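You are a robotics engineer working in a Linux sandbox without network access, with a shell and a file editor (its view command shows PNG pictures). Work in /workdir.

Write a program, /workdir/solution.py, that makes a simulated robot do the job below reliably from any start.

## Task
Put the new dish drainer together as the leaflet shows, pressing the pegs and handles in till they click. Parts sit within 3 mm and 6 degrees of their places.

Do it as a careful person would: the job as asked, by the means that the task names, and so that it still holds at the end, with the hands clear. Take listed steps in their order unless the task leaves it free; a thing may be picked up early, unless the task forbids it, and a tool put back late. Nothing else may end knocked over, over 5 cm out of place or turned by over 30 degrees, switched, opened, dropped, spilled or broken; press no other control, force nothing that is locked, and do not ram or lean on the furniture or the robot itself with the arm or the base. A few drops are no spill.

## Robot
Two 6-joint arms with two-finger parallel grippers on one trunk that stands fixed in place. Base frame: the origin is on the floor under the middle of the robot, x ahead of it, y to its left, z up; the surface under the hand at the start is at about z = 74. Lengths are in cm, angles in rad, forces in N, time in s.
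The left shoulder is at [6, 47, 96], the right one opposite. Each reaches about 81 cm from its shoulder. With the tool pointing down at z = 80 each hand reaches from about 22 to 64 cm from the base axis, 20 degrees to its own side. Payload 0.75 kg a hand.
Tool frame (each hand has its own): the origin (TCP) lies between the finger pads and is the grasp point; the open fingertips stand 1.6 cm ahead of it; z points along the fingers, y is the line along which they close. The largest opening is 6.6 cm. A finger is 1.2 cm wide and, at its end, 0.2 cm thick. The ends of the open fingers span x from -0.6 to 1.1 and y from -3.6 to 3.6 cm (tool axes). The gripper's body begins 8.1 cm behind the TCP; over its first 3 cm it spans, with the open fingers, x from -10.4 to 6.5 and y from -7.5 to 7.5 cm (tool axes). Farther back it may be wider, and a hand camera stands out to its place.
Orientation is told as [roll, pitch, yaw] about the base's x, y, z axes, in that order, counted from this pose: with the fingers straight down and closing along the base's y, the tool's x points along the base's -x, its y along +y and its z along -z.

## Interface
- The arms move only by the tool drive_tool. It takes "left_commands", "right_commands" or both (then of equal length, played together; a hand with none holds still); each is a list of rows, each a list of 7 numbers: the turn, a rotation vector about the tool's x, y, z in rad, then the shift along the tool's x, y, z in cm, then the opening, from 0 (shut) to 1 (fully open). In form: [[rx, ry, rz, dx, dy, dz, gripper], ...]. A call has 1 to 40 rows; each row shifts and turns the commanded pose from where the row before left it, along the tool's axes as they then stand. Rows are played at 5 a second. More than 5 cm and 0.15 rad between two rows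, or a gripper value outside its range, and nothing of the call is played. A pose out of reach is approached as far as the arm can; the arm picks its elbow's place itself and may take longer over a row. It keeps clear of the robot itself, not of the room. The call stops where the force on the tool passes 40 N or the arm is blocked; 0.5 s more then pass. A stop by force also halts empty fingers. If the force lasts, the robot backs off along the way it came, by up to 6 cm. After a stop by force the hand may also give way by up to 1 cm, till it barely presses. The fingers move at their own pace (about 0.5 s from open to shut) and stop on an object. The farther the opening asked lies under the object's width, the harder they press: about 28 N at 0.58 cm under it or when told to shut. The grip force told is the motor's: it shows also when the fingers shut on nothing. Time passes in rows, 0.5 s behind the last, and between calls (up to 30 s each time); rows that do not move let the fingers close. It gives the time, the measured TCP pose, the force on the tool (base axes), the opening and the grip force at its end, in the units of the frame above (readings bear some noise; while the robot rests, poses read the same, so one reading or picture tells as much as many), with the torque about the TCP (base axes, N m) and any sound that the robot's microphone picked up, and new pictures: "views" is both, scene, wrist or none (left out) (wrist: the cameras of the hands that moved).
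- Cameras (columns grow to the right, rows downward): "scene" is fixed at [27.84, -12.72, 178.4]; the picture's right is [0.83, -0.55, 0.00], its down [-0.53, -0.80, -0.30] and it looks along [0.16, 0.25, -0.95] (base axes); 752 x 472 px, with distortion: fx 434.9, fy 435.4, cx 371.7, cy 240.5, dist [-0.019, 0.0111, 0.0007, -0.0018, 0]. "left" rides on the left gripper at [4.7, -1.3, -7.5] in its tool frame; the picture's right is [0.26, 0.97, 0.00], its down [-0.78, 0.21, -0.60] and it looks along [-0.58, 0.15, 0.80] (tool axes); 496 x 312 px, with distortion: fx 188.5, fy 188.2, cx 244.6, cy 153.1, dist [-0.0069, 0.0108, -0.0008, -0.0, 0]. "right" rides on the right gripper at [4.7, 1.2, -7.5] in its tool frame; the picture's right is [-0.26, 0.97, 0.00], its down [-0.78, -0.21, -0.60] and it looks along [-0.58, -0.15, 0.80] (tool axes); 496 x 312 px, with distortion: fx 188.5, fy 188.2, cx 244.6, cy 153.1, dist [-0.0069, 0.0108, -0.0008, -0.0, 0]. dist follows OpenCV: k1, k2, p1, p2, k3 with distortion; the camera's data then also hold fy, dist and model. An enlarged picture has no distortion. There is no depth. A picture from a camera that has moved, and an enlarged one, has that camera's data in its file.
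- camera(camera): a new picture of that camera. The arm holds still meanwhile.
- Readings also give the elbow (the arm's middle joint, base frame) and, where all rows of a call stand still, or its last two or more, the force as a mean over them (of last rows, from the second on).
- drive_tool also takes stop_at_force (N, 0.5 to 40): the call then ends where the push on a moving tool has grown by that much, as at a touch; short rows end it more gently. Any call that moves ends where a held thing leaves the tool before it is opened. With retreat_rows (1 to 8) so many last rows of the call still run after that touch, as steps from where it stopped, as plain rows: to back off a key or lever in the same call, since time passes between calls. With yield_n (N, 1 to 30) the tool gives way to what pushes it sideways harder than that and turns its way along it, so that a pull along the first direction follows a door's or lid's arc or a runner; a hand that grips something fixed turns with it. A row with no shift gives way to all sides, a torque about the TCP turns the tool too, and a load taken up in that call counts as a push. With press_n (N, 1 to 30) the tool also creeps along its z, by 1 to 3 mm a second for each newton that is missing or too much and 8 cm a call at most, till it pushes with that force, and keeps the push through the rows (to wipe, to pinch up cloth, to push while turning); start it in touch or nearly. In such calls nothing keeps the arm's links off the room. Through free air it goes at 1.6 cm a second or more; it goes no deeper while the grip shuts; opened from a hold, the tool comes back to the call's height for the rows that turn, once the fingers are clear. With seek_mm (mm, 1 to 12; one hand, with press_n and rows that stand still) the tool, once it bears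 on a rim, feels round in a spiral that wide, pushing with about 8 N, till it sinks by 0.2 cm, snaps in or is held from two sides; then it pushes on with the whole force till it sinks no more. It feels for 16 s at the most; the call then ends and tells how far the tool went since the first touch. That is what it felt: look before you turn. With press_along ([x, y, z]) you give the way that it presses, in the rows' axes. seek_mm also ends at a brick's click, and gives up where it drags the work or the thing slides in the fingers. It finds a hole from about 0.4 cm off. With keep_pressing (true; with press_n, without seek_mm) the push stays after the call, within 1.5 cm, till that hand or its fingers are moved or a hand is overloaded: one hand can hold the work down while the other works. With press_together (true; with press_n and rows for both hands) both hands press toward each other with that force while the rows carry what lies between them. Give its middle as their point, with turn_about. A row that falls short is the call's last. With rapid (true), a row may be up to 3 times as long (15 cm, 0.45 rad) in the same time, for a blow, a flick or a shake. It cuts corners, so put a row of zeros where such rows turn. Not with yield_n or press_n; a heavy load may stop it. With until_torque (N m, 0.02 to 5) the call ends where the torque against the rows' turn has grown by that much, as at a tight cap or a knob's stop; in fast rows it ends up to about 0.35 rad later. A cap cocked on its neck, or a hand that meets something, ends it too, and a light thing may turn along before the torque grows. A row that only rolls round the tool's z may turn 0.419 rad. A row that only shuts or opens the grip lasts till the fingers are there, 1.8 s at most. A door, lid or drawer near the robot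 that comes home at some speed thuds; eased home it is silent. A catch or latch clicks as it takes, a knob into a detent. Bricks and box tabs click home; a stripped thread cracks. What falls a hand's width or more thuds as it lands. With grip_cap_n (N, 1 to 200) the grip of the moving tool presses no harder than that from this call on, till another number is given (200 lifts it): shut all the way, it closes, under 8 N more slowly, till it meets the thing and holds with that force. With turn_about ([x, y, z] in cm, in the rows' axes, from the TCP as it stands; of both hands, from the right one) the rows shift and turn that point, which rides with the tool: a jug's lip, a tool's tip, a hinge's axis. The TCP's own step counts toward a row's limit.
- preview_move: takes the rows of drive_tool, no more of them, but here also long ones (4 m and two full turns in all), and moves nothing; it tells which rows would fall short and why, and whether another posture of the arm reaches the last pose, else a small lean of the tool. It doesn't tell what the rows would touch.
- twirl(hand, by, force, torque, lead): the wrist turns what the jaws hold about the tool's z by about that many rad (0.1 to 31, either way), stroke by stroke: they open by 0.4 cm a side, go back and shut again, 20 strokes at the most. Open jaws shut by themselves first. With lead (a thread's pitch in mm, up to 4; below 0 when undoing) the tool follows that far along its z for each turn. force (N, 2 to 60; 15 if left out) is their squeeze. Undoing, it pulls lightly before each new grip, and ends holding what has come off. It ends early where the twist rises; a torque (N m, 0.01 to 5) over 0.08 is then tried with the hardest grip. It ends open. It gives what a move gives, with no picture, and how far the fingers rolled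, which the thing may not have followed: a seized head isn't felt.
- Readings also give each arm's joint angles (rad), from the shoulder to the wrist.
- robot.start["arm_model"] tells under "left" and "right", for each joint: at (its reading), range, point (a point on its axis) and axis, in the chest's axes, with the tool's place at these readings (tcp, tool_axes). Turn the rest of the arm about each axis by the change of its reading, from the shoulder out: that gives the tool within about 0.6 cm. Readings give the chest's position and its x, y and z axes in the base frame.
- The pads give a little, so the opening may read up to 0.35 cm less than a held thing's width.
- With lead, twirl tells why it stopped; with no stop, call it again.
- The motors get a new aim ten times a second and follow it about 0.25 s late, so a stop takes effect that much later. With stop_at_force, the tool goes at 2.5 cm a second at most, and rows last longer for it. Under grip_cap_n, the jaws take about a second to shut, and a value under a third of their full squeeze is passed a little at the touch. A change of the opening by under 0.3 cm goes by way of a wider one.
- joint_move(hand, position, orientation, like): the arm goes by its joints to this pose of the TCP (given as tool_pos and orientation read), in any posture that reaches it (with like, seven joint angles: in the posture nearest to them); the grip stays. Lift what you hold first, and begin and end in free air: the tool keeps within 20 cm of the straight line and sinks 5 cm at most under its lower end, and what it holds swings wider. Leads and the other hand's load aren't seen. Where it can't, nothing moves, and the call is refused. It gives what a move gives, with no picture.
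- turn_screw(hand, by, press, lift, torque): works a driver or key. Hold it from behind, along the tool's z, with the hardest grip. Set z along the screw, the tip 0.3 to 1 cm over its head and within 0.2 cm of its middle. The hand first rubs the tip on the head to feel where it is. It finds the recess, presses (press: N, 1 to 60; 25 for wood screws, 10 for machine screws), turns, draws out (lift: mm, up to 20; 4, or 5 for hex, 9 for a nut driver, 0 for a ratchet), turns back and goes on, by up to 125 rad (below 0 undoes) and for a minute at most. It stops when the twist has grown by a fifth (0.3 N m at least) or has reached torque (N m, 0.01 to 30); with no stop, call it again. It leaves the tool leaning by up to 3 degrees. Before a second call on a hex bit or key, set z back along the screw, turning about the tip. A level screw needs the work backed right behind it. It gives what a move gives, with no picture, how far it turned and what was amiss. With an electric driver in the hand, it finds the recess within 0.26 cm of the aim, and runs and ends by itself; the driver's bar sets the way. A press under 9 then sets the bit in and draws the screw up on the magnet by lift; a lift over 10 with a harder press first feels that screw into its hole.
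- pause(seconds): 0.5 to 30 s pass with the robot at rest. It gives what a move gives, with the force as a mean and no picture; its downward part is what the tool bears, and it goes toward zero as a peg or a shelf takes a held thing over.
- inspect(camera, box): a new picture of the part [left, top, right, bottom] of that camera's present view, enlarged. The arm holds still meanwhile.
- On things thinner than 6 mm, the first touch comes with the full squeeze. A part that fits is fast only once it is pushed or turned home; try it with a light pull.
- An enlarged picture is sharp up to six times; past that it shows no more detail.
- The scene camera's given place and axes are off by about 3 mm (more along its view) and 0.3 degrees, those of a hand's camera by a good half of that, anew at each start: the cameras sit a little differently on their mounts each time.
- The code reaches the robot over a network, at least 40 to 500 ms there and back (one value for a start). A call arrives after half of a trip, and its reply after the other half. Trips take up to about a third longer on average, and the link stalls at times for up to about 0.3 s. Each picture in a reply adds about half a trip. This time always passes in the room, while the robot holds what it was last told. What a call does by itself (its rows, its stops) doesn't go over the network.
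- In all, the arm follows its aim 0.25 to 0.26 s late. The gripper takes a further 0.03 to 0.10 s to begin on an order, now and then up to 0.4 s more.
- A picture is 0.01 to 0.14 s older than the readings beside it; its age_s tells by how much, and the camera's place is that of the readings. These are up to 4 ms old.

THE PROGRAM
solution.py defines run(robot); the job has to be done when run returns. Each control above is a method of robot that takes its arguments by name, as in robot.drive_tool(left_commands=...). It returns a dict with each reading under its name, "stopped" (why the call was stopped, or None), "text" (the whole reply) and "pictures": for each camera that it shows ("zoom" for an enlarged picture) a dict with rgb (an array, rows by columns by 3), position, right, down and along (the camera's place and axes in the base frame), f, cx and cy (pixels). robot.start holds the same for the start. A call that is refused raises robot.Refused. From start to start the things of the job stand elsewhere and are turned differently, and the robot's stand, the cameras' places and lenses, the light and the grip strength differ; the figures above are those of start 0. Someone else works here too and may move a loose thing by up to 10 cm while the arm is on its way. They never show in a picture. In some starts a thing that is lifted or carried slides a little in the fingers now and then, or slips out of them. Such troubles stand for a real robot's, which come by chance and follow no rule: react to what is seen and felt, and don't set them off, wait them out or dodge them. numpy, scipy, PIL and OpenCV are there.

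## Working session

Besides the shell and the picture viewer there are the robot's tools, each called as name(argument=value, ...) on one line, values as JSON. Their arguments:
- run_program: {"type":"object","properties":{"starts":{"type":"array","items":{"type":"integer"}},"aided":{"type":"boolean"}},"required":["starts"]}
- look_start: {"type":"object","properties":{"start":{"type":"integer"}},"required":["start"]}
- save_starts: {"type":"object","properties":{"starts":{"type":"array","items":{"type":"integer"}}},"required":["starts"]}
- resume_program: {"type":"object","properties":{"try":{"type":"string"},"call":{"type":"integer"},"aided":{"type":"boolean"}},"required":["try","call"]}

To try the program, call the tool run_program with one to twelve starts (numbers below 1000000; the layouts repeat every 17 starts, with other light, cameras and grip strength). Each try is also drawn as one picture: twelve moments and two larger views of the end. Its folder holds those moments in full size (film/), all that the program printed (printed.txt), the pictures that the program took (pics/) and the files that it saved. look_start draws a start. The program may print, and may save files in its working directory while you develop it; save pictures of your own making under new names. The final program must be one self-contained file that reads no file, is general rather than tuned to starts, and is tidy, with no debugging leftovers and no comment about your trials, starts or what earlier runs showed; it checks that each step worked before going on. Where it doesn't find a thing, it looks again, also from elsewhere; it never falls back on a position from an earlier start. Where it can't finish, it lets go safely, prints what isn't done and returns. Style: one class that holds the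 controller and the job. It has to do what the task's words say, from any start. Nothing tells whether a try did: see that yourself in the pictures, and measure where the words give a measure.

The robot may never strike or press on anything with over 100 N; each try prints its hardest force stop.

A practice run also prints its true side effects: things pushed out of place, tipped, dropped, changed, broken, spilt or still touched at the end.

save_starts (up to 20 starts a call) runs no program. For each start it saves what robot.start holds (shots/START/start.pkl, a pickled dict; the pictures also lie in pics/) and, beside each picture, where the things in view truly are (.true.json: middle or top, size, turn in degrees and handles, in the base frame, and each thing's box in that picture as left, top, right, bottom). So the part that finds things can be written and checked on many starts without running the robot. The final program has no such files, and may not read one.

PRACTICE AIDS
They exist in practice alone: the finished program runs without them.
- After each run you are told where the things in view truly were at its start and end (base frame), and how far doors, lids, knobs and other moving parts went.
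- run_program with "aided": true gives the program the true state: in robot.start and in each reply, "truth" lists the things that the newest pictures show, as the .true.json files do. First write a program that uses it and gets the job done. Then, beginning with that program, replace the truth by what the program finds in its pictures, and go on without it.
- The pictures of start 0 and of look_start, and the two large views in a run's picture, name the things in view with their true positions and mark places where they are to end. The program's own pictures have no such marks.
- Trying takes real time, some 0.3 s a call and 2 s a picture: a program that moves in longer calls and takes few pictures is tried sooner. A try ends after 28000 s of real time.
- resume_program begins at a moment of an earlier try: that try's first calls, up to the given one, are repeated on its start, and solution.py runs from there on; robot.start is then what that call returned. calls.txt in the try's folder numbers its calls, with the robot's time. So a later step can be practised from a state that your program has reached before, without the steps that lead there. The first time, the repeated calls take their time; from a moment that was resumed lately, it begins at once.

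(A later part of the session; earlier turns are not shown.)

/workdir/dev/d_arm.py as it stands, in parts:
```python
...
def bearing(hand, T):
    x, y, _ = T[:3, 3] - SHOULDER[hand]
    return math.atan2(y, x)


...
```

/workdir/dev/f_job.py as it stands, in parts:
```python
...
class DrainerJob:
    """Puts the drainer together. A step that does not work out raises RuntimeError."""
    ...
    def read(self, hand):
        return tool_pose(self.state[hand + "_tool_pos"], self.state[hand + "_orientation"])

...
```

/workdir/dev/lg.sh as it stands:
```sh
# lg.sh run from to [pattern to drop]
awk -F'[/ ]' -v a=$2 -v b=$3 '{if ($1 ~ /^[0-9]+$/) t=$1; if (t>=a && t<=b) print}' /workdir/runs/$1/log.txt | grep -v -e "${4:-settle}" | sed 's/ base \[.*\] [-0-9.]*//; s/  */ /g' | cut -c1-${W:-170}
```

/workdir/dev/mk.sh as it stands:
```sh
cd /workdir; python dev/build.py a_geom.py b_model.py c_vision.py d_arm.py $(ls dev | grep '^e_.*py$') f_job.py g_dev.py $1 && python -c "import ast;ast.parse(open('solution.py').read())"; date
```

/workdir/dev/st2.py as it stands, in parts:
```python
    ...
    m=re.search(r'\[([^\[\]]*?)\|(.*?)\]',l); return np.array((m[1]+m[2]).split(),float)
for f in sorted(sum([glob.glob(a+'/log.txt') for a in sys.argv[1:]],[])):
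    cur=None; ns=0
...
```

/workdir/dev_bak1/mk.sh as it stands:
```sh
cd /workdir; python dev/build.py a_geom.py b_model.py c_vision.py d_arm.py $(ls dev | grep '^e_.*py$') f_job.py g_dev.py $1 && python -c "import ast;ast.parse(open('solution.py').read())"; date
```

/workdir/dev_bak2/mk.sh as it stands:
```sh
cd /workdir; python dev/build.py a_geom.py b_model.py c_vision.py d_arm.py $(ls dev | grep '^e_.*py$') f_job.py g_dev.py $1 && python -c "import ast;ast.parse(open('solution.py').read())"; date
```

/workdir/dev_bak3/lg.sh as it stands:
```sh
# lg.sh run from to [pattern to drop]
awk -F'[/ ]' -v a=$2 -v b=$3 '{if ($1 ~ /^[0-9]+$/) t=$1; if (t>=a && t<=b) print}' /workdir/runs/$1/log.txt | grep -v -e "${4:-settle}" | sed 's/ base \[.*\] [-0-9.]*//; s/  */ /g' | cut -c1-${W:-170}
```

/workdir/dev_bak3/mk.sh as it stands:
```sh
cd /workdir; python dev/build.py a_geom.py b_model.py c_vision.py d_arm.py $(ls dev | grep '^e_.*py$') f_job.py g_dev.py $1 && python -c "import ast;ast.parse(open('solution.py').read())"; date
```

View /workdir/a.png

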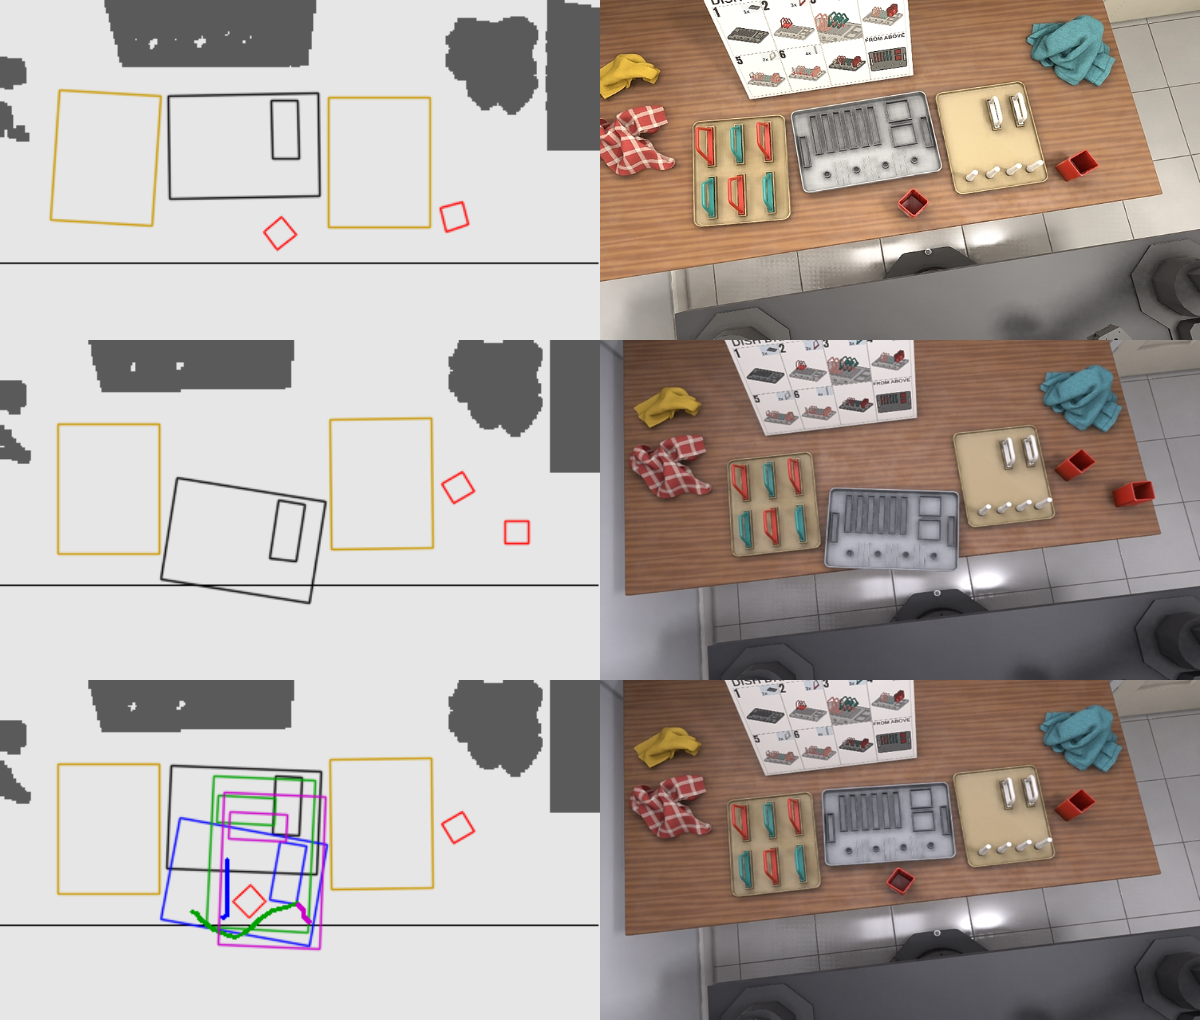

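```bash
cd /workdir; cat > dev/seg.py <<'E'
import sys,re,glob
# seg.py kind pattern [max lines]
for f in sorted(glob.glob(sys.argv[2]+'/log.txt')):
    on=False;n=0
    for l in open(f):
        if ' FIT ' in l: on=('('+sys.argv[1]) in l; n=0
        if on and re.search(sys.argv[4] if len(sys.argv)>4 else r'FIT|over|down|touch|push|seated|RESULT|CHECK|TROUBLE|TEXT',l):
            n+=1
            if n<=int(sys.argv[3]): print((f.split('/')[1][4:]+' ' if n==1 else '  ')+re.sub(r' +',' ',re.sub(r' base \[.*?\] [-0-9.]*|TRUE ','',l.strip())))
E
python dev/seg.py handle 'runs/017*' 9 | cut -c1-130
```

```text
start35 521/227 FIT (handle 15.20 0 1.57) right 0.58 0.23
  563/244 over 0 [-0.05 -0.01 1.75 | -0.2 0.2 0.4] d [-0.19 0.08] z 2.1 yaw 0 tilt 1
  566/245 down [0.05 0.15 0.89 | 0.2 -0.0 -0.1] d [-0.03 0.24] z 1.2 yaw -1 tilt 1
  568/246 touch [0. 0.] [-0.13 -0.17 0.67 | -0.3 0.4 0.2] d [-0.16 -0.01] z 1.0 yaw -1 tilt 1
  570/247 push 6 [-0.10 -0.29 0.10 | -0.6 0.6 -0.1] d [-0.16 -0.01] z 0.5 yaw -1 tilt 1
  TEXT heard: snap
  573/248 push 9 [-0.18 -0.30 -0.32 | -0.5 0.6 -0.2] d [ 0.11 -0.01] z 0.0 yaw 0 tilt 1
  574/249 RESULT handle 0
  579/252 CHECK handle 0.81 [-0.04 0.00 -0.13 | 1.0 -0.2 -0.3] d [ 0.11 -0.01] z 0.0 yaw 0 tilt 0 #65
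start35 633/269 FIT (handle -15.20 0 1.57) right 1.06 0.50
  675/284 over 0 [0.02 -0.02 1.84 | 0.1 -0.1 0.1] d [ 0.1 -0.06] z 2.0 yaw 0 tilt 1
  677/285 down [-0.08 0.05 0.66 | 0.1 0.2 0.1] d [0.04 0.01] z 0.8 yaw 0 tilt 1
  679/286 touch [0. 0.] [-0.33 -0.02 0.08 | -0.0 0.7 -0.1] d [-0.11 0.02] z 0.2 yaw 0 tilt 2
  TEXT heard: snap
  681/287 push 6 [-0.14 0.15 -0.17 | 0.4 0.5 -0.3] d [-0.04 -0.06] z 0.0 yaw 0 tilt 0
  683/288 RESULT handle 0
  687/291 CHECK handle 0.80 [-0.03 0.02 -0.04 | -0.0 -0.9 0.1] d [-0.04 -0.06] z 0.0 yaw 0 tilt 0 #74
start37 615/263 FIT (handle -15.20 0 1.57) right 0.42 0.36
  650/279 over 0 [-0.19 -0.19 1.39 | -0.1 0.2 0.1] d [-0.09 -0.21] z 1.6 yaw -0 tilt 2
  652/280 down [0.11 0.04 1.04 | 0.1 -0.2 -0.0] d [ 0.15 -0.01] z 1.2 yaw -0 tilt 1
  654/281 touch [0. 0.] [-0.22 0.00 0.77 | 0.1 0.6 -0.0] d [-0.13 -0.07] z 0.9 yaw -0 tilt 2
  656/282 touch [0. 0.] [-0.24 -0.08 0.49 | 0.0 0.6 -0.1] d [-0.13 -0.07] z 0.8 yaw -0 tilt 1
  TEXT heard: snap
  658/283 push 6 [-0.37 -0.18 -0.17 | -0.2 0.7 -0.0] d [-0.04 -0.13] z 0.0 yaw -0 tilt 1
  660/284 RESULT handle 0
  664/287 CHECK handle 0.77 [-0.02 0.01 -0.06 | -0.0 -0.3 0.1] d [-0.08 0.01] z 0.0 yaw -0 tilt 0 #70
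start37 664/287 FIT (handle 15.20 0 1.57) right 0.25 0.12
  695/301 over 0 [-0.04 0.11 1.87 | -0.1 0.4 0.2] d [0.35 0.06] z 1.9 yaw 1 tilt 2
  697/302 down [0.42 0.02 1.14 | 0.2 -0.6 0.1] d [ 0.74 -0.06] z 1.2 yaw 1 tilt 1
  699/303 touch [0. 0.] [0.09 -0.03 0.98 | -0.1 -0.0 0.2] d [ 0.52 -0.05] z 1.0 yaw 1 tilt 3
  701/304 touch [0. 0.] [0.02 -0.03 0.80 | -0.0 0.1 0.1] d [0.57 0.04] z 0.9 yaw -0 tilt 5
  703/305 touch [0. 0.] [-0.20 -0.01 0.47 | -0.0 0.6 0.1] d [0.57 0.04] z 0.8 yaw -0 tilt 9
  705/306 push 6 [-0.03 0.00 0.40 | -0.2 0.1 0.1] d [0.63 0.12] z 0.6 yaw -0 tilt 10
  706/307 push 9 [0.00 -0.01 0.40 | -0.2 -0.0 0.1] d [0.63 0.12] z 0.6 yaw -0 tilt 10
  708/308 push 12 [-0.00 -0.04 0.40 | -0.2 -0.0 0.2] d [0.71 0.07] z 0.6 yaw -0 tilt 10
start40 542/254 FIT (handle 15.20 0 1.57) right 0.25 0.12
  567/267 over 0 [0.04 -0.11 1.72 | 0.1 0.1 -0.2] d [ 0.12 -0.26] z 2.0 yaw -1 tilt 3
  569/268 down [0.03 -0.09 0.91 | -0.3 -0.0 0.1] d [ 0.02 -0.24] z 1.2 yaw 0 tilt 4
  570/269 touch [0. 0.] [-0.02 0.04 0.90 | 0.0 -0.0 0.1] d [ 0.04 -0.14] z 1.2 yaw 0 tilt 4
  572/270 touch [0. 0.22] [-0.03 0.07 0.86 | -0.3 -0.0 -0.0] d [ 0.04 -0.14] z 1.2 yaw 0 tilt 5
  574/271 touch [ 0. -0.22] [-0.01 0.12 0.84 | 0.0 -0.2 0.1] d [ 0.04 -0.14] z 1.1 yaw 0 tilt 5
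  577/272 touch [ 0.2 -0.13] [0.02 -0.03 0.87 | 0.0 -0.1 0.4] d [ 0.12 -0.26] z 1.2 yaw 0 tilt 5
  579/273 touch [0.23 0.11] [0.10 0.06 0.84 | -0.3 0.1 0.4] d [ 0.14 -0.16] z 1.2 yaw 0 tilt 6
  580/274 touch [0.04 0.27] [0.14 0.12 0.85 | -0.2 0.1 -0.0] d [ 0.14 -0.16] z 1.2 yaw 0 tilt 6
start42 571/240 FIT (handle 15.20 0 1.57) right 0.42 0.23
  615/259 over 0 [0.13 0.02 1.79 | -0.1 -0.2 0.1] d [0.43 0.01] z 1.9 yaw 0 tilt 1
  618/260 down [-0.04 0.18 1.01 | 0.2 0.0 0.1] d [0.23 0.1 ] z 1.1 yaw 0 tilt 1
  620/261 touch [0. 0.] [-0.29 -0.14 0.70 | -0.4 0.4 0.1] d [ 0.03 -0.11] z 0.8 yaw 0 tilt 0
  622/262 touch [0. 0.] [-0.29 -0.24 0.30 | -0.4 0.5 0.1] d [ 0.03 -0.01] z 0.4 yaw 0 tilt 1
  TEXT heard: snap
  624/263 push 6 [-0.29 -0.11 -0.06 | -0.4 0.5 0.2] d [ 0.03 -0.01] z 0.0 yaw 0 tilt 0
  626/264 RESULT handle 0
  630/267 CHECK handle 0.82 [-0.04 -0.01 -0.21 | 0.9 -0.1 -0.5] d [ 0.03 -0.01] z 0.0 yaw 0 tilt 0 #65
start42 684/284 FIT (handle -15.20 0 1.57) right 1.27 0.51
  736/300 over 0 [-0.30 0.17 1.25 | -0.0 0.3 0.1] d [-0.11 0.06] z 1.3 yaw 0 tilt 1
  738/301 down [0.05 0.09 1.16 | -0.0 -0.3 -0.1] d [ 0.23 -0.05] z 1.3 yaw 0 tilt 1
  740/302 touch [0. 0.] [-0.34 0.03 0.80 | -0.0 0.7 0.4] d [-0.08 -0.04] z 0.9 yaw 1 tilt 2
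  742/303 touch [0. 0.] [-0.30 0.04 0.37 | -0.1 0.7 0.5] d [-0.08 -0.04] z 0.5 yaw 1 tilt 2
  TEXT heard: snap
  745/304 push 6 [-0.51 0.09 -0.12 | -0.1 0.9 0.5] d [0.16 0.06] z 0.0 yaw 0 tilt 0
  746/305 RESULT handle 0
  751/308 CHECK handle 0.90 [-0.06 0.01 0.02 | 0.1 -2.1 0.5] d [0.06 0.03] z 0.0 yaw 0 tilt 0 #74
start44 515/255 FIT (handle 15.20 0 1.57) right 0.25 0.12
  541/268 over 0 [-0.06 0.09 1.88 | 0.3 -0.0 0.2] d [0.04 0.1 ] z 2.1 yaw 0 tilt 3
  543/269 down [0.13 -0.06 0.94 | -0.3 -0.1 -0.0] d [ 0.23 -0.11] z 1.2 yaw 0 tilt 4
  544/270 touch [0. 0.] [0.13 -0.08 0.91 | -0.2 -0.1 -0.0] d [ 0.23 -0.11] z 1.2 yaw 0 tilt 4
  546/271 touch [0. 0.22] [-0.15 0.24 0.65 | -0.2 -0.0 -0.1] d [-0.06 0.2 ] z 0.9 yaw 0 tilt 4
  548/272 push 6 [-0.30 -0.07 -0.08 | -0.8 0.6 -0.0] d [-0.06 0.1 ] z 0.2 yaw 0 tilt 2
  TEXT heard: snap
  550/273 push 9 [-0.16 -0.15 -0.27 | -0.7 0.3 -0.2] d [ 0.03 -0. ] z 0.0 yaw 0 tilt 0
  552/274 RESULT handle 0
start44 601/294 FIT (handle -15.20 0 1.57) right 0.42 0.36
  642/309 over 0 [-0.06 -0.04 1.55 | -0.1 0.2 0.1] d [ 0.05 -0.01] z 1.6 yaw 0 tilt 3
  643/310 down [0.06 -0.01 1.06 | 0.2 -0.5 0.3] d [ 0.12 -0.09] z 1.1 yaw 0 tilt 2
  645/311 touch [0. 0.] [-0.22 -0.03 0.44 | -0.2 0.2 0.2] d [ 0.05 -0.01] z 0.5 yaw 0 tilt 3
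  TEXT heard: snap
  647/312 push 6 [-0.42 -0.00 -0.16 | -0.2 0.8 0.0] d [ 0.05 -0.01] z 0.0 yaw 0 tilt 0
  648/313 RESULT handle 0
  652/316 CHECK handle 0.77 [0.00 0.02 -0.03 | -0.2 -0.8 -0.4] d [-0.09 -0. ] z 0.0 yaw 0 tilt 0 #76
start45 570/248 FIT (handle -15.20 0 1.57) right 0.40 0.36
  603/263 over 0 [0.02 -0.10 1.47 | 0.0 0.1 -0.2] d [ 0.16 -0.22] z 1.6 yaw -1 tilt 3
  605/264 down [-0.06 0.11 0.79 | -0.0 0.1 0.1] d [ 0.2 -0. ] z 0.9 yaw -1 tilt 3
  607/265 touch [0. 0.] [-0.12 0.03 0.56 | -0.0 0.1 0.0] d [0.12 0.06] z 0.8 yaw -1 tilt 3
  TEXT heard: snap
  608/266 push 6 [-0.53 -0.00 -0.15 | -0.1 1.2 0.2] d [ 0.06 -0.02] z 0.0 yaw -1 tilt 0
  610/267 RESULT handle 0
  614/270 CHECK handle 0.76 [-0.00 0.02 -0.05 | -0.0 -0.6 -0.4] d [ 0.06 -0.02] z 0.0 yaw -1 tilt 0 #70
start45 614/270 FIT (handle 15.20 0 1.57) right 0.34 0.12
  650/286 over 0 [0.02 -0.10 1.62 | -0.0 0.1 -0.1] d [ 0.1 -0.1] z 1.8 yaw 0 tilt 1
  652/287 down [0.10 -0.08 1.05 | -0.1 -0.2 -0.3] d [ 0.24 -0.09] z 1.1 yaw 0 tilt 0
  654/288 touch [0. 0.] [-0.29 0.01 0.53 | 0.1 0.6 -0.0] d [-0.06 0.02] z 0.6 yaw 0 tilt 1
  TEXT heard: snap
  656/289 push 6 [-0.28 0.01 -0.05 | -0.2 0.5 -0.0] d [-0.06 0.02] z 0.0 yaw 0 tilt 0
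  657/290 RESULT handle 0
  662/293 CHECK handle 0.85 [-0.02 0.02 0.29 | 1.0 -1.7 -0.0] d [-0.06 0.02] z 0.0 yaw 0 tilt 0 #76
start46 514/224 FIT (handle 15.20 0 1.57) right 0.25 0.12
  543/237 over 0 [-0.06 0.03 1.77 | -0.1 -0.1 0.4] d [0.11 0.07] z 2.0 yaw 0 tilt 1
  545/238 down [0.07 0.09 0.91 | 0.0 -0.2 -0.2] d [0.21 0.17] z 1.1 yaw -1 tilt 1
  547/239 touch [0. 0.] [-0.10 -0.08 0.80 | -0.2 0.0 0.3] d [ 0.1 -0.03] z 1.0 yaw 0 tilt 1
  549/240 touch [0. 0.] [-0.12 -0.05 0.66 | -0.2 -0.1 0.2] d [ 0. -0.02] z 0.9 yaw 0 tilt 1
  551/241 push 6 [-0.26 -0.21 0.09 | -0.6 0.4 0.3] d [-0.1 -0.02] z 0.3 yaw 0 tilt 0
  TEXT heard: snap
  553/242 push 9 [-0.18 -0.18 -0.19 | -0.5 0.2 0.2] d [ 0. -0.02] z 0.0 yaw 0 tilt 0
  555/243 RESULT handle 0
start48 477/233 FIT (handle 15.20 0 1.57) right 0.25 0.12
  510/248 over 0 [-0.02 0.00 1.59 | 0.1 -0.2 0.1] d [0.19 0.09] z 1.8 yaw 3 tilt 2
  512/249 down [0.01 0.04 1.00 | 0.2 -0.1 0.0] d [0.19 0.09] z 1.2 yaw 3 tilt 2
  513/250 touch [0. 0.] [0.00 0.01 0.96 | 0.1 -0.1 0.0] d [0.19 0.09] z 1.2 yaw 3 tilt 3
  515/251 touch [0. 0.22] [-0.20 0.11 0.78 | -0.6 0.4 -0.1] d [0.09 0.08] z 1.0 yaw 2 tilt 2
  517/252 touch [0. 0.22] [-0.25 0.15 0.70 | -0.2 0.2 -0.4] d [0.09 0.08] z 1.0 yaw 2 tilt 2
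  519/253 push 6 [-0.49 0.10 0.45 | -0.7 0.4 -0.2] d [-0.11 0.07] z 0.8 yaw 1 tilt 4
  521/254 push 9 [-0.32 -0.04 -0.12 | -0.9 0.5 -0.5] d [-0.1 -0.03] z 0.2 yaw 1 tilt 3
  TEXT heard: snap
start48 574/276 FIT (handle -15.20 0 1.57) right 0.59 0.36
  615/293 over 0 [-0.15 -0.16 1.73 | 0.1 0.1 -0.4] d [ 0.21 -0.28] z 1.9 yaw -1 tilt 1
  617/294 down [0.24 0.04 1.28 | -0.2 -0.5 0.2] d [ 0.63 -0.01] z 1.5 yaw 0 tilt 1
  619/295 touch [0. 0.] [-0.39 -0.04 0.80 | -0.1 0.7 -0.1] d [ 0.04 -0.03] z 1.0 yaw 0 tilt 2
  621/296 touch [0. 0.] [-0.28 -0.02 0.51 | 0.1 0.5 0.1] d [ 0.1 -0.11] z 0.8 yaw 0 tilt 1
  TEXT heard: snap
  623/297 push 6 [-0.45 -0.05 -0.20 | -0.4 0.9 0.1] d [ 0.04 -0.03] z 0.0 yaw 0 tilt 0
  TEXT heard: pop
  624/298 RESULT handle 0
start49 480/213 FIT (handle 15.20 0 1.57) right 0.25 0.12
  516/226 over 0 [-0.02 0.02 1.76 | 0.0 0.0 0.0] d [-0.03 -0.09] z 1.9 yaw 1 tilt 1
  518/227 down [-0.02 0.05 0.76 | 0.1 0.0 -0.1] d [-0.03 -0.09] z 0.9 yaw 1 tilt 1
  520/228 touch [0. 0.] [0.01 0.11 0.56 | 0.1 0.0 -0.2] d [0.07 0.01] z 0.8 yaw 0 tilt 1
  522/229 push 6 [0.13 0.31 -0.00 | 0.5 -0.2 -0.3] d [0.07 0.11] z 0.1 yaw 0 tilt 1
  TEXT heard: snap
  524/230 push 9 [0.08 0.22 -0.36 | 0.4 -0.2 -0.3] d [-0.03 0.01] z 0.0 yaw 0 tilt 0
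  526/231 RESULT handle 0
  530/234 CHECK handle 0.96 [-0.03 -0.00 -0.03 | -0.2 -1.4 0.3] d [-0.03 0.01] z 0.0 yaw 0 tilt 0 #65
start49 584/252 FIT (handle -15.20 0 1.57) right 0.40 0.36
  629/268 over 0 [-0.04 0.04 1.63 | 0.0 0.1 0.1] d [ 0. -0.] z 1.9 yaw -1 tilt 2
  631/269 down [-0.03 -0.08 0.87 | -0.1 0.0 0.1] d [ 0.06 -0.08] z 1.1 yaw 0 tilt 1
  633/270 touch [0. 0.] [-0.11 -0.02 0.64 | 0.1 0.2 -0.1] d [ 0.06 -0.08] z 0.9 yaw -1 tilt 2
  635/271 push 6 [-0.52 -0.12 -0.19 | -0.1 1.1 -0.0] d [-0.08 -0.06] z 0.1 yaw 0 tilt 2
  TEXT heard: snap
  637/272 push 9 [-0.11 0.10 -0.27 | 0.2 0.2 -0.1] d [ 0. -0.] z 0.0 yaw -1 tilt 0
  639/273 RESULT handle 0
  643/276 CHECK handle 0.75 [-0.04 0.01 -0.04 | -0.3 -0.7 0.3] d [ 0. -0.] z 0.0 yaw 0 tilt 0 #74
start50 465/220 FIT (handle 15.20 0 1.57) right 0.25 0.12
  490/233 over 0 [0.09 0.01 1.67 | -0.0 -0.1 0.2] d [0.11 0.07] z 2.0 yaw 0 tilt 1
  492/234 down [-0.05 -0.04 0.64 | -0.2 0.1 -0.2] d [ 0. -0.02] z 1.0 yaw 0 tilt 1
  494/235 touch [0. 0.] [-0.14 -0.14 0.42 | -0.3 0.2 -0.1] d [-0.1 -0.12] z 0.8 yaw 0 tilt 2
  496/236 push 6 [-0.22 -0.28 -0.22 | -0.6 0.4 -0.2] d [-0.1 -0.12] z 0.2 yaw 0 tilt 3
  TEXT heard: snap
  498/237 push 9 [-0.09 0.00 -0.33 | -0.3 0.3 -0.1] d [ 0. -0.02] z 0.0 yaw 0 tilt 0
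  499/238 RESULT handle 0
  504/241 CHECK handle 0.76 [-0.02 -0.08 0.14 | -0.8 -1.8 -0.8] d [ 0. -0.02] z 0.0 yaw 0 tilt 0 #65
start50 549/256 FIT (handle -15.20 0 1.57) right 0.39 0.23
  598/273 over 0 [0.09 0.12 2.05 | -0.1 -0.2 -0.0] d [0.09 0.05] z 2.8 yaw -1 tilt 4
  600/274 down [0.04 0.11 1.30 | -0.1 -0.1 0.1] d [0.09 0.05] z 2.1 yaw -1 tilt 4
  602/275 touch [0. 0.] [-0.31 0.22 1.06 | 0.4 0.6 0.1] d [-0.23 0.04] z 1.8 yaw -1 tilt 5
  604/276 touch [0. 0.] [-0.17 0.21 0.76 | 0.4 0.3 0.1] d [-0.04 0.11] z 1.6 yaw -1 tilt 5
  606/277 touch [0. 0.] [-0.44 -0.01 0.26 | 0.1 1.0 -0.1] d [-0.29 -0.09] z 1.1 yaw -1 tilt 5
  608/278 push 6 [-0.36 0.01 0.11 | 0.3 0.7 -0.2] d [-0.29 -0.09] z 0.9 yaw -1 tilt 6
  610/279 push 9 [-0.21 0.14 -0.21 | 0.4 0.3 -0.2] d [-0.32 0.01] z 0.6 yaw -1 tilt 10
  612/280 push 12 [-0.11 0.16 -0.24 | 0.4 0.3 -0.2] d [-0.19 -0.05] z 0.6 yaw -1 tilt 10
start50 898/421 FIT (handle -15.20 0 1.57) right 0.40 0.36
  912/425 TROUBLE the handle is not in its holder
start50 920/428 FIT (handle -15.20 0 1.57) right 0.50 0.38
  933/432 TROUBLE the handle is not in its holder
start50 942/435 FIT (handle -15.20 0 1.57) right 0.62 0.38
  965/444 TROUBLE the fingers missed the handle
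start50 974/447 FIT (handle -15.20 0 1.57) right 0.91 0.20
  987/451 TROUBLE the handle is not in its holder
```

```bash
cd /workdir; grep -c pop runs/01[67]*/log.txt | grep -v ':0'; sh dev/lg.sh 017_start48 600 632 'settle' ; grep -A12 'truly' runs/017_start48/printed.txt | head; sh dev/lg.sh 017_start50 560 620 'settle'; python dev/seg.py peg 'runs/017_start3[5]' 12 | cut -c1-130; python dev/seg.py peg 'runs/017_start4[2-9]' 12 'CHECK'| cut -c1-130
```

```text
runs/017_start46/log.txt:1
runs/017_start48/log.txt:1
603/287 held 0.63 [0.00 -0.25 -0.03 | 0.5 0.0 0.3] 0.68 [0.09 -0.24 -0.12 | 0.6 0.5 0.4] 
603/287 hand base 0.72 [0.22 -0.45 -0.31 | -3.0 0.7 -0.3] #75
607/289 held 0.69 [0.01 -0.17 -0.03 | -0.2 -0.1 0.4] 0.72 [-0.17 -0.17 0.16 | -0.7 -1.7 0.2] 
607/289 hand base 0.71 [0.17 -0.33 -0.41 | -3.3 0.2 -0.2] #76
615/293 over 0 [-0.15 -0.16 1.73 | 0.1 0.1 -0.4] TRUE d [ 0.21 -0.28] z 1.9 yaw -1 tilt 1 
617/294 down [0.24 0.04 1.28 | -0.2 -0.5 0.2] TRUE d [ 0.63 -0.01] z 1.5 yaw 0 tilt 1 
619/295 touch [0. 0.] [-0.39 -0.04 0.80 | -0.1 0.7 -0.1] TRUE d [ 0.04 -0.03] z 1.0 yaw 0 tilt 2 
621/296 touch [0. 0.] [-0.28 -0.02 0.51 | 0.1 0.5 0.1] TRUE d [ 0.1 -0.11] z 0.8 yaw 0 tilt 1 
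 TEXT heard: snap
623/297 push 6 [-0.45 -0.05 -0.20 | -0.4 0.9 0.1] TRUE d [ 0.04 -0.03] z 0.0 yaw 0 tilt 0 
 TEXT heard: pop
624/298 RESULT handle 0 
629/301 hand base 0.68 [0.21 -0.41 -0.32 | -3.3 0.1 -0.3] #77
629/301 CHECK handle 0.78 [-0.03 0.02 -0.03 | -0.3 -1.3 1.0] TRUE d [ 0.04 -0.03] z 0.0 yaw 0 tilt 0 #78
629/301 FIT (peg -10.80 -7.20 0) right 0.12 0.20 
566/258 hand peg_tray 0.58 [-0.18 -0.26 0.85 | 1.9 0.5 -2.7] #69
569/260 hand peg_tray 0.56 [0.14 -0.45 0.65 | 2.4 1.5 -3.6] #70
569/260 part 0.70 [-0.01 -0.01 -0.00 | 0.1 -0.3 -0.7] 
577/264 grip 0.70 21.20 
585/267 held 0.41 [-0.06 0.02 -0.01 | -0.5 -0.3 0.8] 0.64 [-0.06 0.01 -0.42 | -1.9 0.3 0.4] 
585/267 hand base 0.74 [-0.50 0.02 0.24 | 2.0 -0.4 -1.7] #71
589/269 held 0.46 [-0.06 -0.00 0.02 | 0.4 -0.2 -0.0] 0.57 [-0.05 -0.00 -0.42 | -2.0 0.5 0.3] 
589/269 hand base 0.68 [-0.52 0.06 -0.07 | 1.2 -1.0 -2.1] #72
598/273 over 0 [0.09 0.12 2.05 | -0.1 -0.2 -0.0] TRUE d [0.09 0.05] z 2.8 yaw -1 tilt 4 
600/274 down [0.04 0.11 1.30 | -0.1 -0.1 0.1] TRUE d [0.09 0.05] z 2.1 yaw -1 tilt 4 
602/275 touch [0. 0.] [-0.31 0.22 1.06 | 0.4 0.6 0.1] TRUE d [-0.23 0.04] z 1.8 yaw -1 tilt 5 
604/276 touch [0. 0.] [-0.17 0.21 0.76 | 0.4 0.3 0.1] TRUE d [-0.04 0.11] z 1.6 yaw -1 tilt 5 
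606/277 touch [0. 0.] [-0.44 -0.01 0.26 | 0.1 1.0 -0.1] TRUE d [-0.29 -0.09] z 1.1 yaw -1 tilt 5 
608/278 push 6 [-0.36 0.01 0.11 | 0.3 0.7 -0.2] TRUE d [-0.29 -0.09] z 0.9 yaw -1 tilt 6 
610/279 push 9 [-0.21 0.14 -0.21 | 0.4 0.3 -0.2] TRUE d [-0.32 0.01] z 0.6 yaw -1 tilt 10 
612/280 push 12 [-0.11 0.16 -0.24 | 0.4 0.3 -0.2] TRUE d [-0.19 -0.05] z 0.6 yaw -1 tilt 10 
614/281 push 15 [-0.11 0.17 -0.25 | 0.5 0.3 -0.2] TRUE d [-0.19 -0.05] z 0.6 yaw -1 tilt 10 
617/282 push 18 [-0.10 0.19 -0.27 | 0.5 0.4 -0.3] TRUE d [-0.19 -0.05] z 0.6 yaw -1 tilt 10 
618/284 held 0.37 [0.02 0.16 -0.00 | -0.8 0.1 -0.4] 0.59 [0.45 0.15 -1.03 | -2.6 3.5 -0.2] 
618/284 hand base 0.74 [-0.43 0.02 -0.03 | 1.1 -0.7 -2.4] #73
618/284 seated [-0.68 0.43 0.84 | 3.4 4.3 -0.2] TRUE d [-0.19 -0.05] z 0.8 yaw -1 tilt 10 
start35 687/291 FIT (peg 10.80 -7.20 0) right 0.13 0.20
  727/308 over 0 [-0.09 -0.02 1.69 | 0.1 0.1 0.1] d [-0.1 -0.04] z 1.9 yaw 0 tilt 1
  729/309 down [0.03 0.01 0.87 | 0.1 -0.1 0.0] d [-0.01 -0.07] z 1.0 yaw 0 tilt 1
  731/310 touch [0. 0.] [-0.08 -0.05 0.72 | 0.3 0.1 0.1] d [-0.01 -0.07] z 0.9 yaw 0 tilt 1
  733/311 touch [0. 0.] [-0.22 -0.05 0.53 | 0.1 0.3 -0.1] d [-0.1 -0.04] z 0.7 yaw 1 tilt 2
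  736/312 push 6 [-0.20 -0.04 0.31 | 0.1 0.3 -0.1] d [-0.1 -0.04] z 0.5 yaw 1 tilt 2
  TEXT heard: snap
  738/313 push 9 [-0.42 -0.03 -0.09 | 0.3 0.9 -0.1] d [-0.23 -0.11] z 0.1 yaw 1 tilt 4
  739/314 RESULT peg 0
  744/317 CHECK peg 0.62 [0.01 -0.03 0.02 | 0.5 -3.6 -0.0] d [-0.23 -0.11] z 0.1 yaw 1 tilt 4 #80
start35 744/317 FIT (peg 3.60 -7.20 0) right 0.12 0.20
  776/331 over 0 [-0.05 0.01 1.71 | -0.1 0.0 0.1] d [-0.08 -0.18] z 1.8 yaw 0 tilt 1
  778/332 down [0.09 0.04 0.98 | -0.0 -0.2 -0.1] d [-0. -0.11] z 1.1 yaw -1 tilt 1
  780/333 touch [0. 0.] [-0.22 0.07 0.60 | 0.2 0.5 0.1] d [-0.07 -0.04] z 0.7 yaw 0 tilt 2
  782/334 push 6 [-0.28 0.12 0.35 | 0.3 0.6 0.1] d [-0.07 -0.04] z 0.5 yaw 0 tilt 2
  TEXT heard: snap
  785/335 push 9 [-0.36 0.11 -0.07 | 0.3 0.7 0.0] d [-0.21 -0.03] z 0.1 yaw 0 tilt 3
  786/336 RESULT peg 0
  791/339 CHECK peg 0.65 [0.01 0.04 -0.10 | 0.2 -1.9 0.0] d [-0.14 0.04] z 0.1 yaw 0 tilt 3 #86
start35 791/339 FIT (peg -3.60 -7.20 0) right 0.12 0.20
  825/354 over 0 [0.03 0.01 1.76 | -0.0 -0.1 0.1] d [-0.04 -0.09] z 1.9 yaw -22 tilt 1
  828/355 down [0.02 0.10 0.94 | 0.1 -0.2 0.3] d [-0.04 -0.09] z 1.1 yaw -22 tilt 1
  830/356 touch [0. 0.] [-0.30 0.05 0.76 | 0.1 0.4 0.1] d [-0.18 -0.09] z 0.9 yaw -20 tilt 3
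  832/357 touch [0. 0.] [-0.28 0.06 0.58 | -0.0 0.5 -0.0] d [-0.18 -0.09] z 0.7 yaw -19 tilt 3
  834/358 push 6 [-0.26 0.12 0.31 | 0.1 0.4 0.0] d [-0.25 -0.01] z 0.5 yaw -18 tilt 3
  TEXT heard: snap
  836/359 push 9 [-0.30 0.10 -0.11 | 0.2 0.5 0.0] d [-0.25 -0.01] z 0.1 yaw -18 tilt 3
  837/360 RESULT peg 0
  842/363 CHECK peg 0.73 [0.00 0.03 -0.02 | 0.5 -2.7 0.0] d [-0.25 -0.01] z 0.1 yaw -18 tilt 3 #92
start35 842/363 FIT (peg -10.80 -7.20 0) right 0.14 0.20
  882/380 over 0 [-0.17 -0.17 1.69 | -0.2 0.3 -0.0] d [-0.51 -0.48] z 1.9 yaw 1 tilt 3
  884/381 down [0.03 0.11 0.97 | 0.3 0.0 -0.2] d [-0.29 -0.28] z 1.2 yaw 1 tilt 4
  886/382 touch [0. 0.] [-0.24 0.24 0.70 | 0.1 0.2 0.0] d [-0.49 -0.06] z 0.9 yaw 3 tilt 6
  888/383 push 6 [-0.33 0.23 0.39 | 0.3 0.5 -0.1] d [-0.49 -0.06] z 0.6 yaw 3 tilt 6
  891/384 push 9 [-0.27 0.30 0.21 | 0.4 0.5 -0.3] d [-0.49 -0.06] z 0.5 yaw 3 tilt 6
  TEXT heard: snap
  893/385 push 12 [-0.31 0.31 -0.17 | 0.6 0.7 -0.2] d [-0.49 -0.06] z 0.1 yaw 3 tilt 6
  894/386 RESULT peg 0
  899/389 CHECK peg 0.74 [0.00 0.00 -0.02 | 0.6 -3.6 0.0] d [-0.35 -0.06] z 0.1 yaw 3 tilt 5 #98
start42 805/332 CHECK peg 0.45 [0.02 0.05 0.12 | 1.1 -0.5 -0.0] d [0.07 0.07] z 0.1 yaw -16 tilt 0 #80
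start42 861/357 CHECK peg 0.54 [-0.00 0.03 0.02 | 0.7 -2.7 -0.0] d [-0.11 -0.01] z 0.1 yaw -26 tilt 3 #86
start42 910/381 CHECK peg 0.61 [-0.02 -0.03 0.09 | 2.7 -1.0 0.0] d [-0.1 -0.21] z 0.1 yaw -2 tilt 3 #92
start42 974/411 CHECK peg 0.69 [-0.03 -0.01 0.01 | 1.9 -0.2 -0.0] d [ 0.01 -0.16] z 0.1 yaw 1 tilt 2 #98
start44 703/342 CHECK peg 0.77 [-0.07 0.02 0.31 | 0.4 2.0 -0.0] d [ 0.15 -0.02] z 0.1 yaw -2 tilt 2 #82
start44 749/364 CHECK peg 0.78 [-0.04 0.03 -0.06 | -0.5 2.6 -0.0] d [0.12 0.09] z 0.1 yaw 1 tilt 2 #88
start44 801/388 CHECK peg 0.82 [-0.03 0.01 -0.00 | -0.2 1.2 -0.0] d [-0. 0.1] z 0.1 yaw 0 tilt 1 #94
start44 843/409 CHECK peg 0.73 [-0.04 -0.04 0.03 | 0.3 1.6 0.0] d [ 0.12 -0.04] z 0.1 yaw -1 tilt 1 #100
start45 704/314 CHECK peg 0.68 [-0.03 -0.04 -0.01 | -1.0 0.6 0.0] d [-0.08 0.09] z 0.1 yaw 20 tilt 1 #82
start45 751/337 CHECK peg 0.72 [-0.02 -0.03 0.05 | -1.1 0.4 0.0] d [-0.08 0.05] z 0.2 yaw 0 tilt 1 #88
start45 798/361 CHECK peg 0.75 [-0.03 0.00 0.03 | -0.2 1.0 0.0] d [-0.06 -0.13] z 0.1 yaw 19 tilt 1 #94
start45 842/383 CHECK peg 0.72 [0.01 -0.02 -0.04 | -0.2 -0.7 0.0] d [-0.14 -0.11] z 0.1 yaw 0 tilt 1 #100
start48 676/327 CHECK peg 0.76 [0.02 0.02 -0.13 | -0.4 -1.4 0.0] d [-0.19 0.02] z 0.1 yaw 1 tilt 2 #84
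start48 722/352 CHECK peg 0.75 [0.00 0.04 0.00 | 0.0 -4.3 0.0] d [-0.36 -0.04] z 0.1 yaw -1 tilt 5 #90
start48 769/378 CHECK peg 0.67 [-0.01 0.06 -0.07 | 0.1 0.7 0.0] d [ 0. -0.] z 0.1 yaw 0 tilt 0 #96
start48 809/401 CHECK peg 0.66 [-0.01 0.00 0.03 | 1.1 -2.0 0.0] d [-0.2 -0.1] z 0.1 yaw 1 tilt 2 #102
start49 692/300 CHECK peg 0.72 [-0.02 -0.03 -0.02 | -0.1 0.1 0.0] d [-0.04 -0.01] z 0.1 yaw 0 tilt 1 #80
start49 738/323 CHECK peg 0.74 [-0.06 -0.01 0.23 | 0.4 -1.2 0.0] d [-0.11 -0. ] z 0.1 yaw 0 tilt 2 #86
start49 782/345 CHECK peg 0.81 [-0.01 -0.00 0.03 | 1.0 0.1 0.0] d [-0.14 -0.11] z 0.2 yaw -1 tilt 1 #92
start49 829/367 CHECK peg 0.83 [-0.03 0.03 0.26 | 0.6 -0.6 -0.0] d [ 0.01 -0.23] z 0.1 yaw -1 tilt 1 #98
```

```bash
cd /workdir; cat > dev/x5.py <<'E'

def run(robot):
    job = DrainerJob.__new__(DrainerJob); job.robot = robot; job.state = robot.start
    hand = 'right'; op = [0.0]
    T0 = job.read(hand)
    tr = robot.camera(camera='right')['truth']
    pegs = [t for t in tr if 'peg' in t['name'] and 'tray' not in t['name']]
    peg = min(pegs, key=lambda t: math.dist(t['centre'][:2], T0[:2, 3])); print(peg)
    def mv(d, label, n=4):
        R = job.read(hand)[:3, :3]
        r = robot.drive_tool(right_commands=[[0, 0, 0, *(R.T @ np.array(d)).tolist(), op[0]]] + [[0, 0, 0, 0, 0, 0, op[0]]] * n, views='wrist'); job.state = r
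        t = min([t for t in r['truth'] if 'tumbler' in t['name']], key=lambda t: math.dist(t['centre'][:2], T0[:2, 3]))
        print(label, np.array(d), 'tool', job.read(hand)[:3, 3] - T0[:3, 3], 'F', r['right_mean force'], 'peg', t['centre'], t['tilt'], [l for l in r['text'].split('\n') if 'heard' in l])
    b = bearing(hand, T0); out = np.array([math.cos(b), math.sin(b), 0])
    mv([0, 0, 0], 'still')
    mv([0, 0, 0.5], 'up'); mv([0, 0, 0.5], 'up')
    for k in range(7): mv(0.2 * out, 'out')
    op[0] = 0.36; mv([0, 0, 0], 'open')
    op[0] = 0; mv([0, 0, 0], 'shut')
    for k in range(9): mv(0.25 * out, 'out')
    for k in range(5): mv(-0.4 * out, 'in')
    for k in range(8): mv([0, 0, 0.4], 'up')
    for k in range(10): mv([0, 0, -0.5], 'down')
E
sh dev/mk.sh x5.py; sed -n '383,388p' runs/017_start35/calls.txt
```

```text
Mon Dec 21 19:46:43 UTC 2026
383 888.5 s drive_tool
384 890.8 s drive_tool
385 893.1 s drive_tool
386 894.5 s drive_tool
387 896.2 s drive_tool
388 899.2 s drive_tool
```

resume_program(try="017_start35", call=385, aided=true)

```text
start 35: the program ran to its end; ended at 974 s after 45 calls; force stops 0; side effects: drainer peg on the floor; picture: runs/020_start35/film.png
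truly, at the start (base frame, cm): drainer base middle [53.2, 4.8, 75.2], turned 178.0 degrees; tall plate hoop middle [64.2, 38.8, 79.1], turned -86.0 degrees; tall plate hoop middle [50.7, 30.9, 79.1], turned -86.0 degrees; tall plate hoop middle [65.2, 24.9, 79.1], turned -86.0 degrees; low plate hoop middle [50.2, 37.8, 77.7], turned -86.0 degrees; low plate hoop middle [64.7, 31.9, 77.7], turned -86.0 degrees; low plate hoop middle [51.2, 23.9, 77.7], turned -86.0 degrees; cutlery cup middle [38.5, -26.5, 78.7], turned -86.0 degrees; cutlery cup middle [37.4, -36.1, 78.7], turned 14.0 degrees; tumbler peg middle [47.2, -23.6, 79.1], turned 91.0 degrees; tumbler peg middle [47.3, -28.6, 79.1], turned 91.0 degrees; tumbler peg middle [47.4, -33.6, 79.1], turned 91.0 degrees; tumbler peg middle [47.4, -38.6, 79.1], turned 91.0 degrees; drainer handle middle [63.8, -32.9, 77.6], turned -89.0 degrees; drainer handle middle [63.9, -38.9, 77.6], turned -89.0 degrees; hoop packing tray middle [57.7, 31.4, 74.8], turned -86.0 degrees
truly, at the end (base frame, cm): drainer base middle [48.2, -0.8, 75.2], turned -43.0 degrees; tall plate hoop middle [44.6, 8.4, 79.2], turned -43.0 degrees; tall plate hoop middle [46.7, 6.4, 79.2], turned -43.0 degrees; tall plate hoop middle [42.4, 10.3, 79.2], turned -43.0 degrees; low plate hoop middle [48.9, 4.5, 77.8], turned -43.0 degrees; low plate hoop middle [53.1, 0.5, 77.8], turned -43.0 degrees; low plate hoop middle [50.9, 2.5, 77.8], turned -43.0 degrees; cutlery cup middle [59.8, -2.3, 79.8], turned 47.0 degrees; cutlery cup middle [55.3, -7.1, 79.2], turned -133.0 degrees; tumbler peg middle [27.5, -41.6, 0.8], turned -18.0 degrees; tumbler peg middle [39.4, -4.5, 76.1], turned 152.0 degrees; tumbler peg middle [41.7, -13.1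, 76.3], turned 145.0 degrees; tumbler peg middle [35.8, -16.5, 74.8], turned -121.0 degrees; drainer handle middle [37.8, 10.4, 78.4], turned -43.0 degrees; drainer handle middle [59.4, -11.1, 77.7], turned -43.0 degrees; hoop packing tray middle [57.6, 32.0, 74.8], turned -88.0 degrees
 [0.13 0.21 0.  ] tool [ 0.81  1.44 -1.85] F [-4.08, -7.0, 0.59] peg [39.4, -4.5, 76.1] 79 []
out [0.13 0.21 0.  ] tool [ 0.89  1.62 -1.86] F [-4.41, -7.19, 0.47] peg [39.4, -4.5, 76.1] 79 []
out [0.13 0.21 0.  ] tool [ 1.04  1.84 -1.8 ] F [-4.2, -7.38, 0.46] peg [39.4, -4.5, 76.1] 79 []
in [-0.21 -0.34 -0.  ] tool [ 0.9   1.62 -2.2 ] F [2.75, 4.48, 0.19] peg [39.4, -4.5, 76.1] 79 []
in [-0.21 -0.34 -0.  ] tool [ 0.56  1.06 -3.13] F [4.72, 8.59, -2.14] peg [39.4, -4.5, 76.1] 79 []
in [-0.21 -0.34 -0.  ] tool [ 0.36  0.75 -3.25] F [4.67, 8.56, -2.65] peg [39.4, -4.5, 76.1] 79 []
in [-0.21 -0.34 -0.  ] tool [ 0.15  0.41 -3.13] F [4.79, 8.26, -2.24] peg [39.4, -4.5, 76.1] 79 []
in [-0.21 -0.34 -0.  ] tool [-0.06  0.04 -3.24] F [4.73, 8.03, -2.27] peg [39.4, -4.5, 76.1] 79 []
up [0.  0.  0.4] tool [-0.03  0.09 -2.8 ] F [3.92, 6.49, -2.67] peg [39.4, -4.5, 76.1] 79 []
up [0.  0.  0.4] tool [-0.05  0.08 -2.42] F [3.89, 6.86, -2.56] peg [39.4, -4.5, 76.1] 79 []
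up [0.  0.  0.4] tool [-0.08  0.   -2.08] F [3.43, 5.68, -2.89] peg [39.4, -4.5, 76.1] 79 []
up [0.  0.  0.4] tool [-0.11 -0.12 -1.9 ] F [2.39, 3.58, -3.02] peg [39.4, -4.5, 76.1] 79 []
up [0.  0.  0.4] tool [-0.14 -0.19 -1.5 ] F [1.18, 2.47, -2.94] peg [39.4, -4.5, 76.1] 79 []
up [0.  0.  0.4] tool [-0.17 -0.26 -1.23] F [0.12, 0.24, -3.13] peg [39.4, -4.5, 76.1] 79 []
up [0.  0.  0.4] tool [-0.17 -0.27 -0.8 ] F [0.4, 0.73, -3.25] peg [39.4, -4.5, 76.1] 79 []
up [0.  0.  0.4] tool [-0.15 -0.23 -0.42] F [0.67, 1.28, -3.16] peg [39.4, -4.5, 76.1] 79 []
down [ 0.   0.  -0.5] tool [-0.12 -0.15 -0.34] F [1.55, 2.56, -1.47] peg [39.4, -4.5, 76.1] 79 []
down [ 0.   0.  -0.5] tool [-0.04  0.02 -0.29] F [0.14, 0.52, -0.28] peg [39.4, -4.5, 76.1] 79 []
down [ 0.   0.  -0.5] tool [ 0.08  0.25 -0.25] F [1.29, 1.89, 0.27] peg [39.4, -4.5, 76.1] 79 []
down [ 0.   0.  -0.5] tool [ 0.13  0.39 -0.27] F [0.89, 1.27, 1.87] peg [39.4, -4.5, 76.1] 79 []
down [ 0.   0.  -0.5] tool [ 0.12  0.36 -0.72] F [0.61, 0.66, 1.76] peg [39.4, -4.5, 76.1] 79 []
down [ 0.   0.  -0.5] tool [ 0.09  0.34 -1.33] F [-0.27, -0.77, 1.57] peg [39.4, -4.5, 76.1] 79 []
down [ 0.   0.  -0.5] tool [ 0.13  0.43 -1.7 ] F [0.66, 0.74, 1.74] peg [39.4, -4.5, 76.1] 79 []
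down [ 0.   0.  -0.5] tool [ 0.15  0.45 -2.17] F [0.71, 0.98, 1.81] peg [39.4, -4.5, 76.1] 79 []
down [ 0.   0.  -0.5] tool [ 0.17  0.46 -2.64] F [0.63, 1.25, 1.82] peg [39.4, -4.5, 76.1] 79 []
down [ 0.   0.  -0.5] tool [ 0.13  0.45 -3.21] F [0.77, 1.18, 1.82] peg [39.4, -4.5, 76.1] 79 []
```

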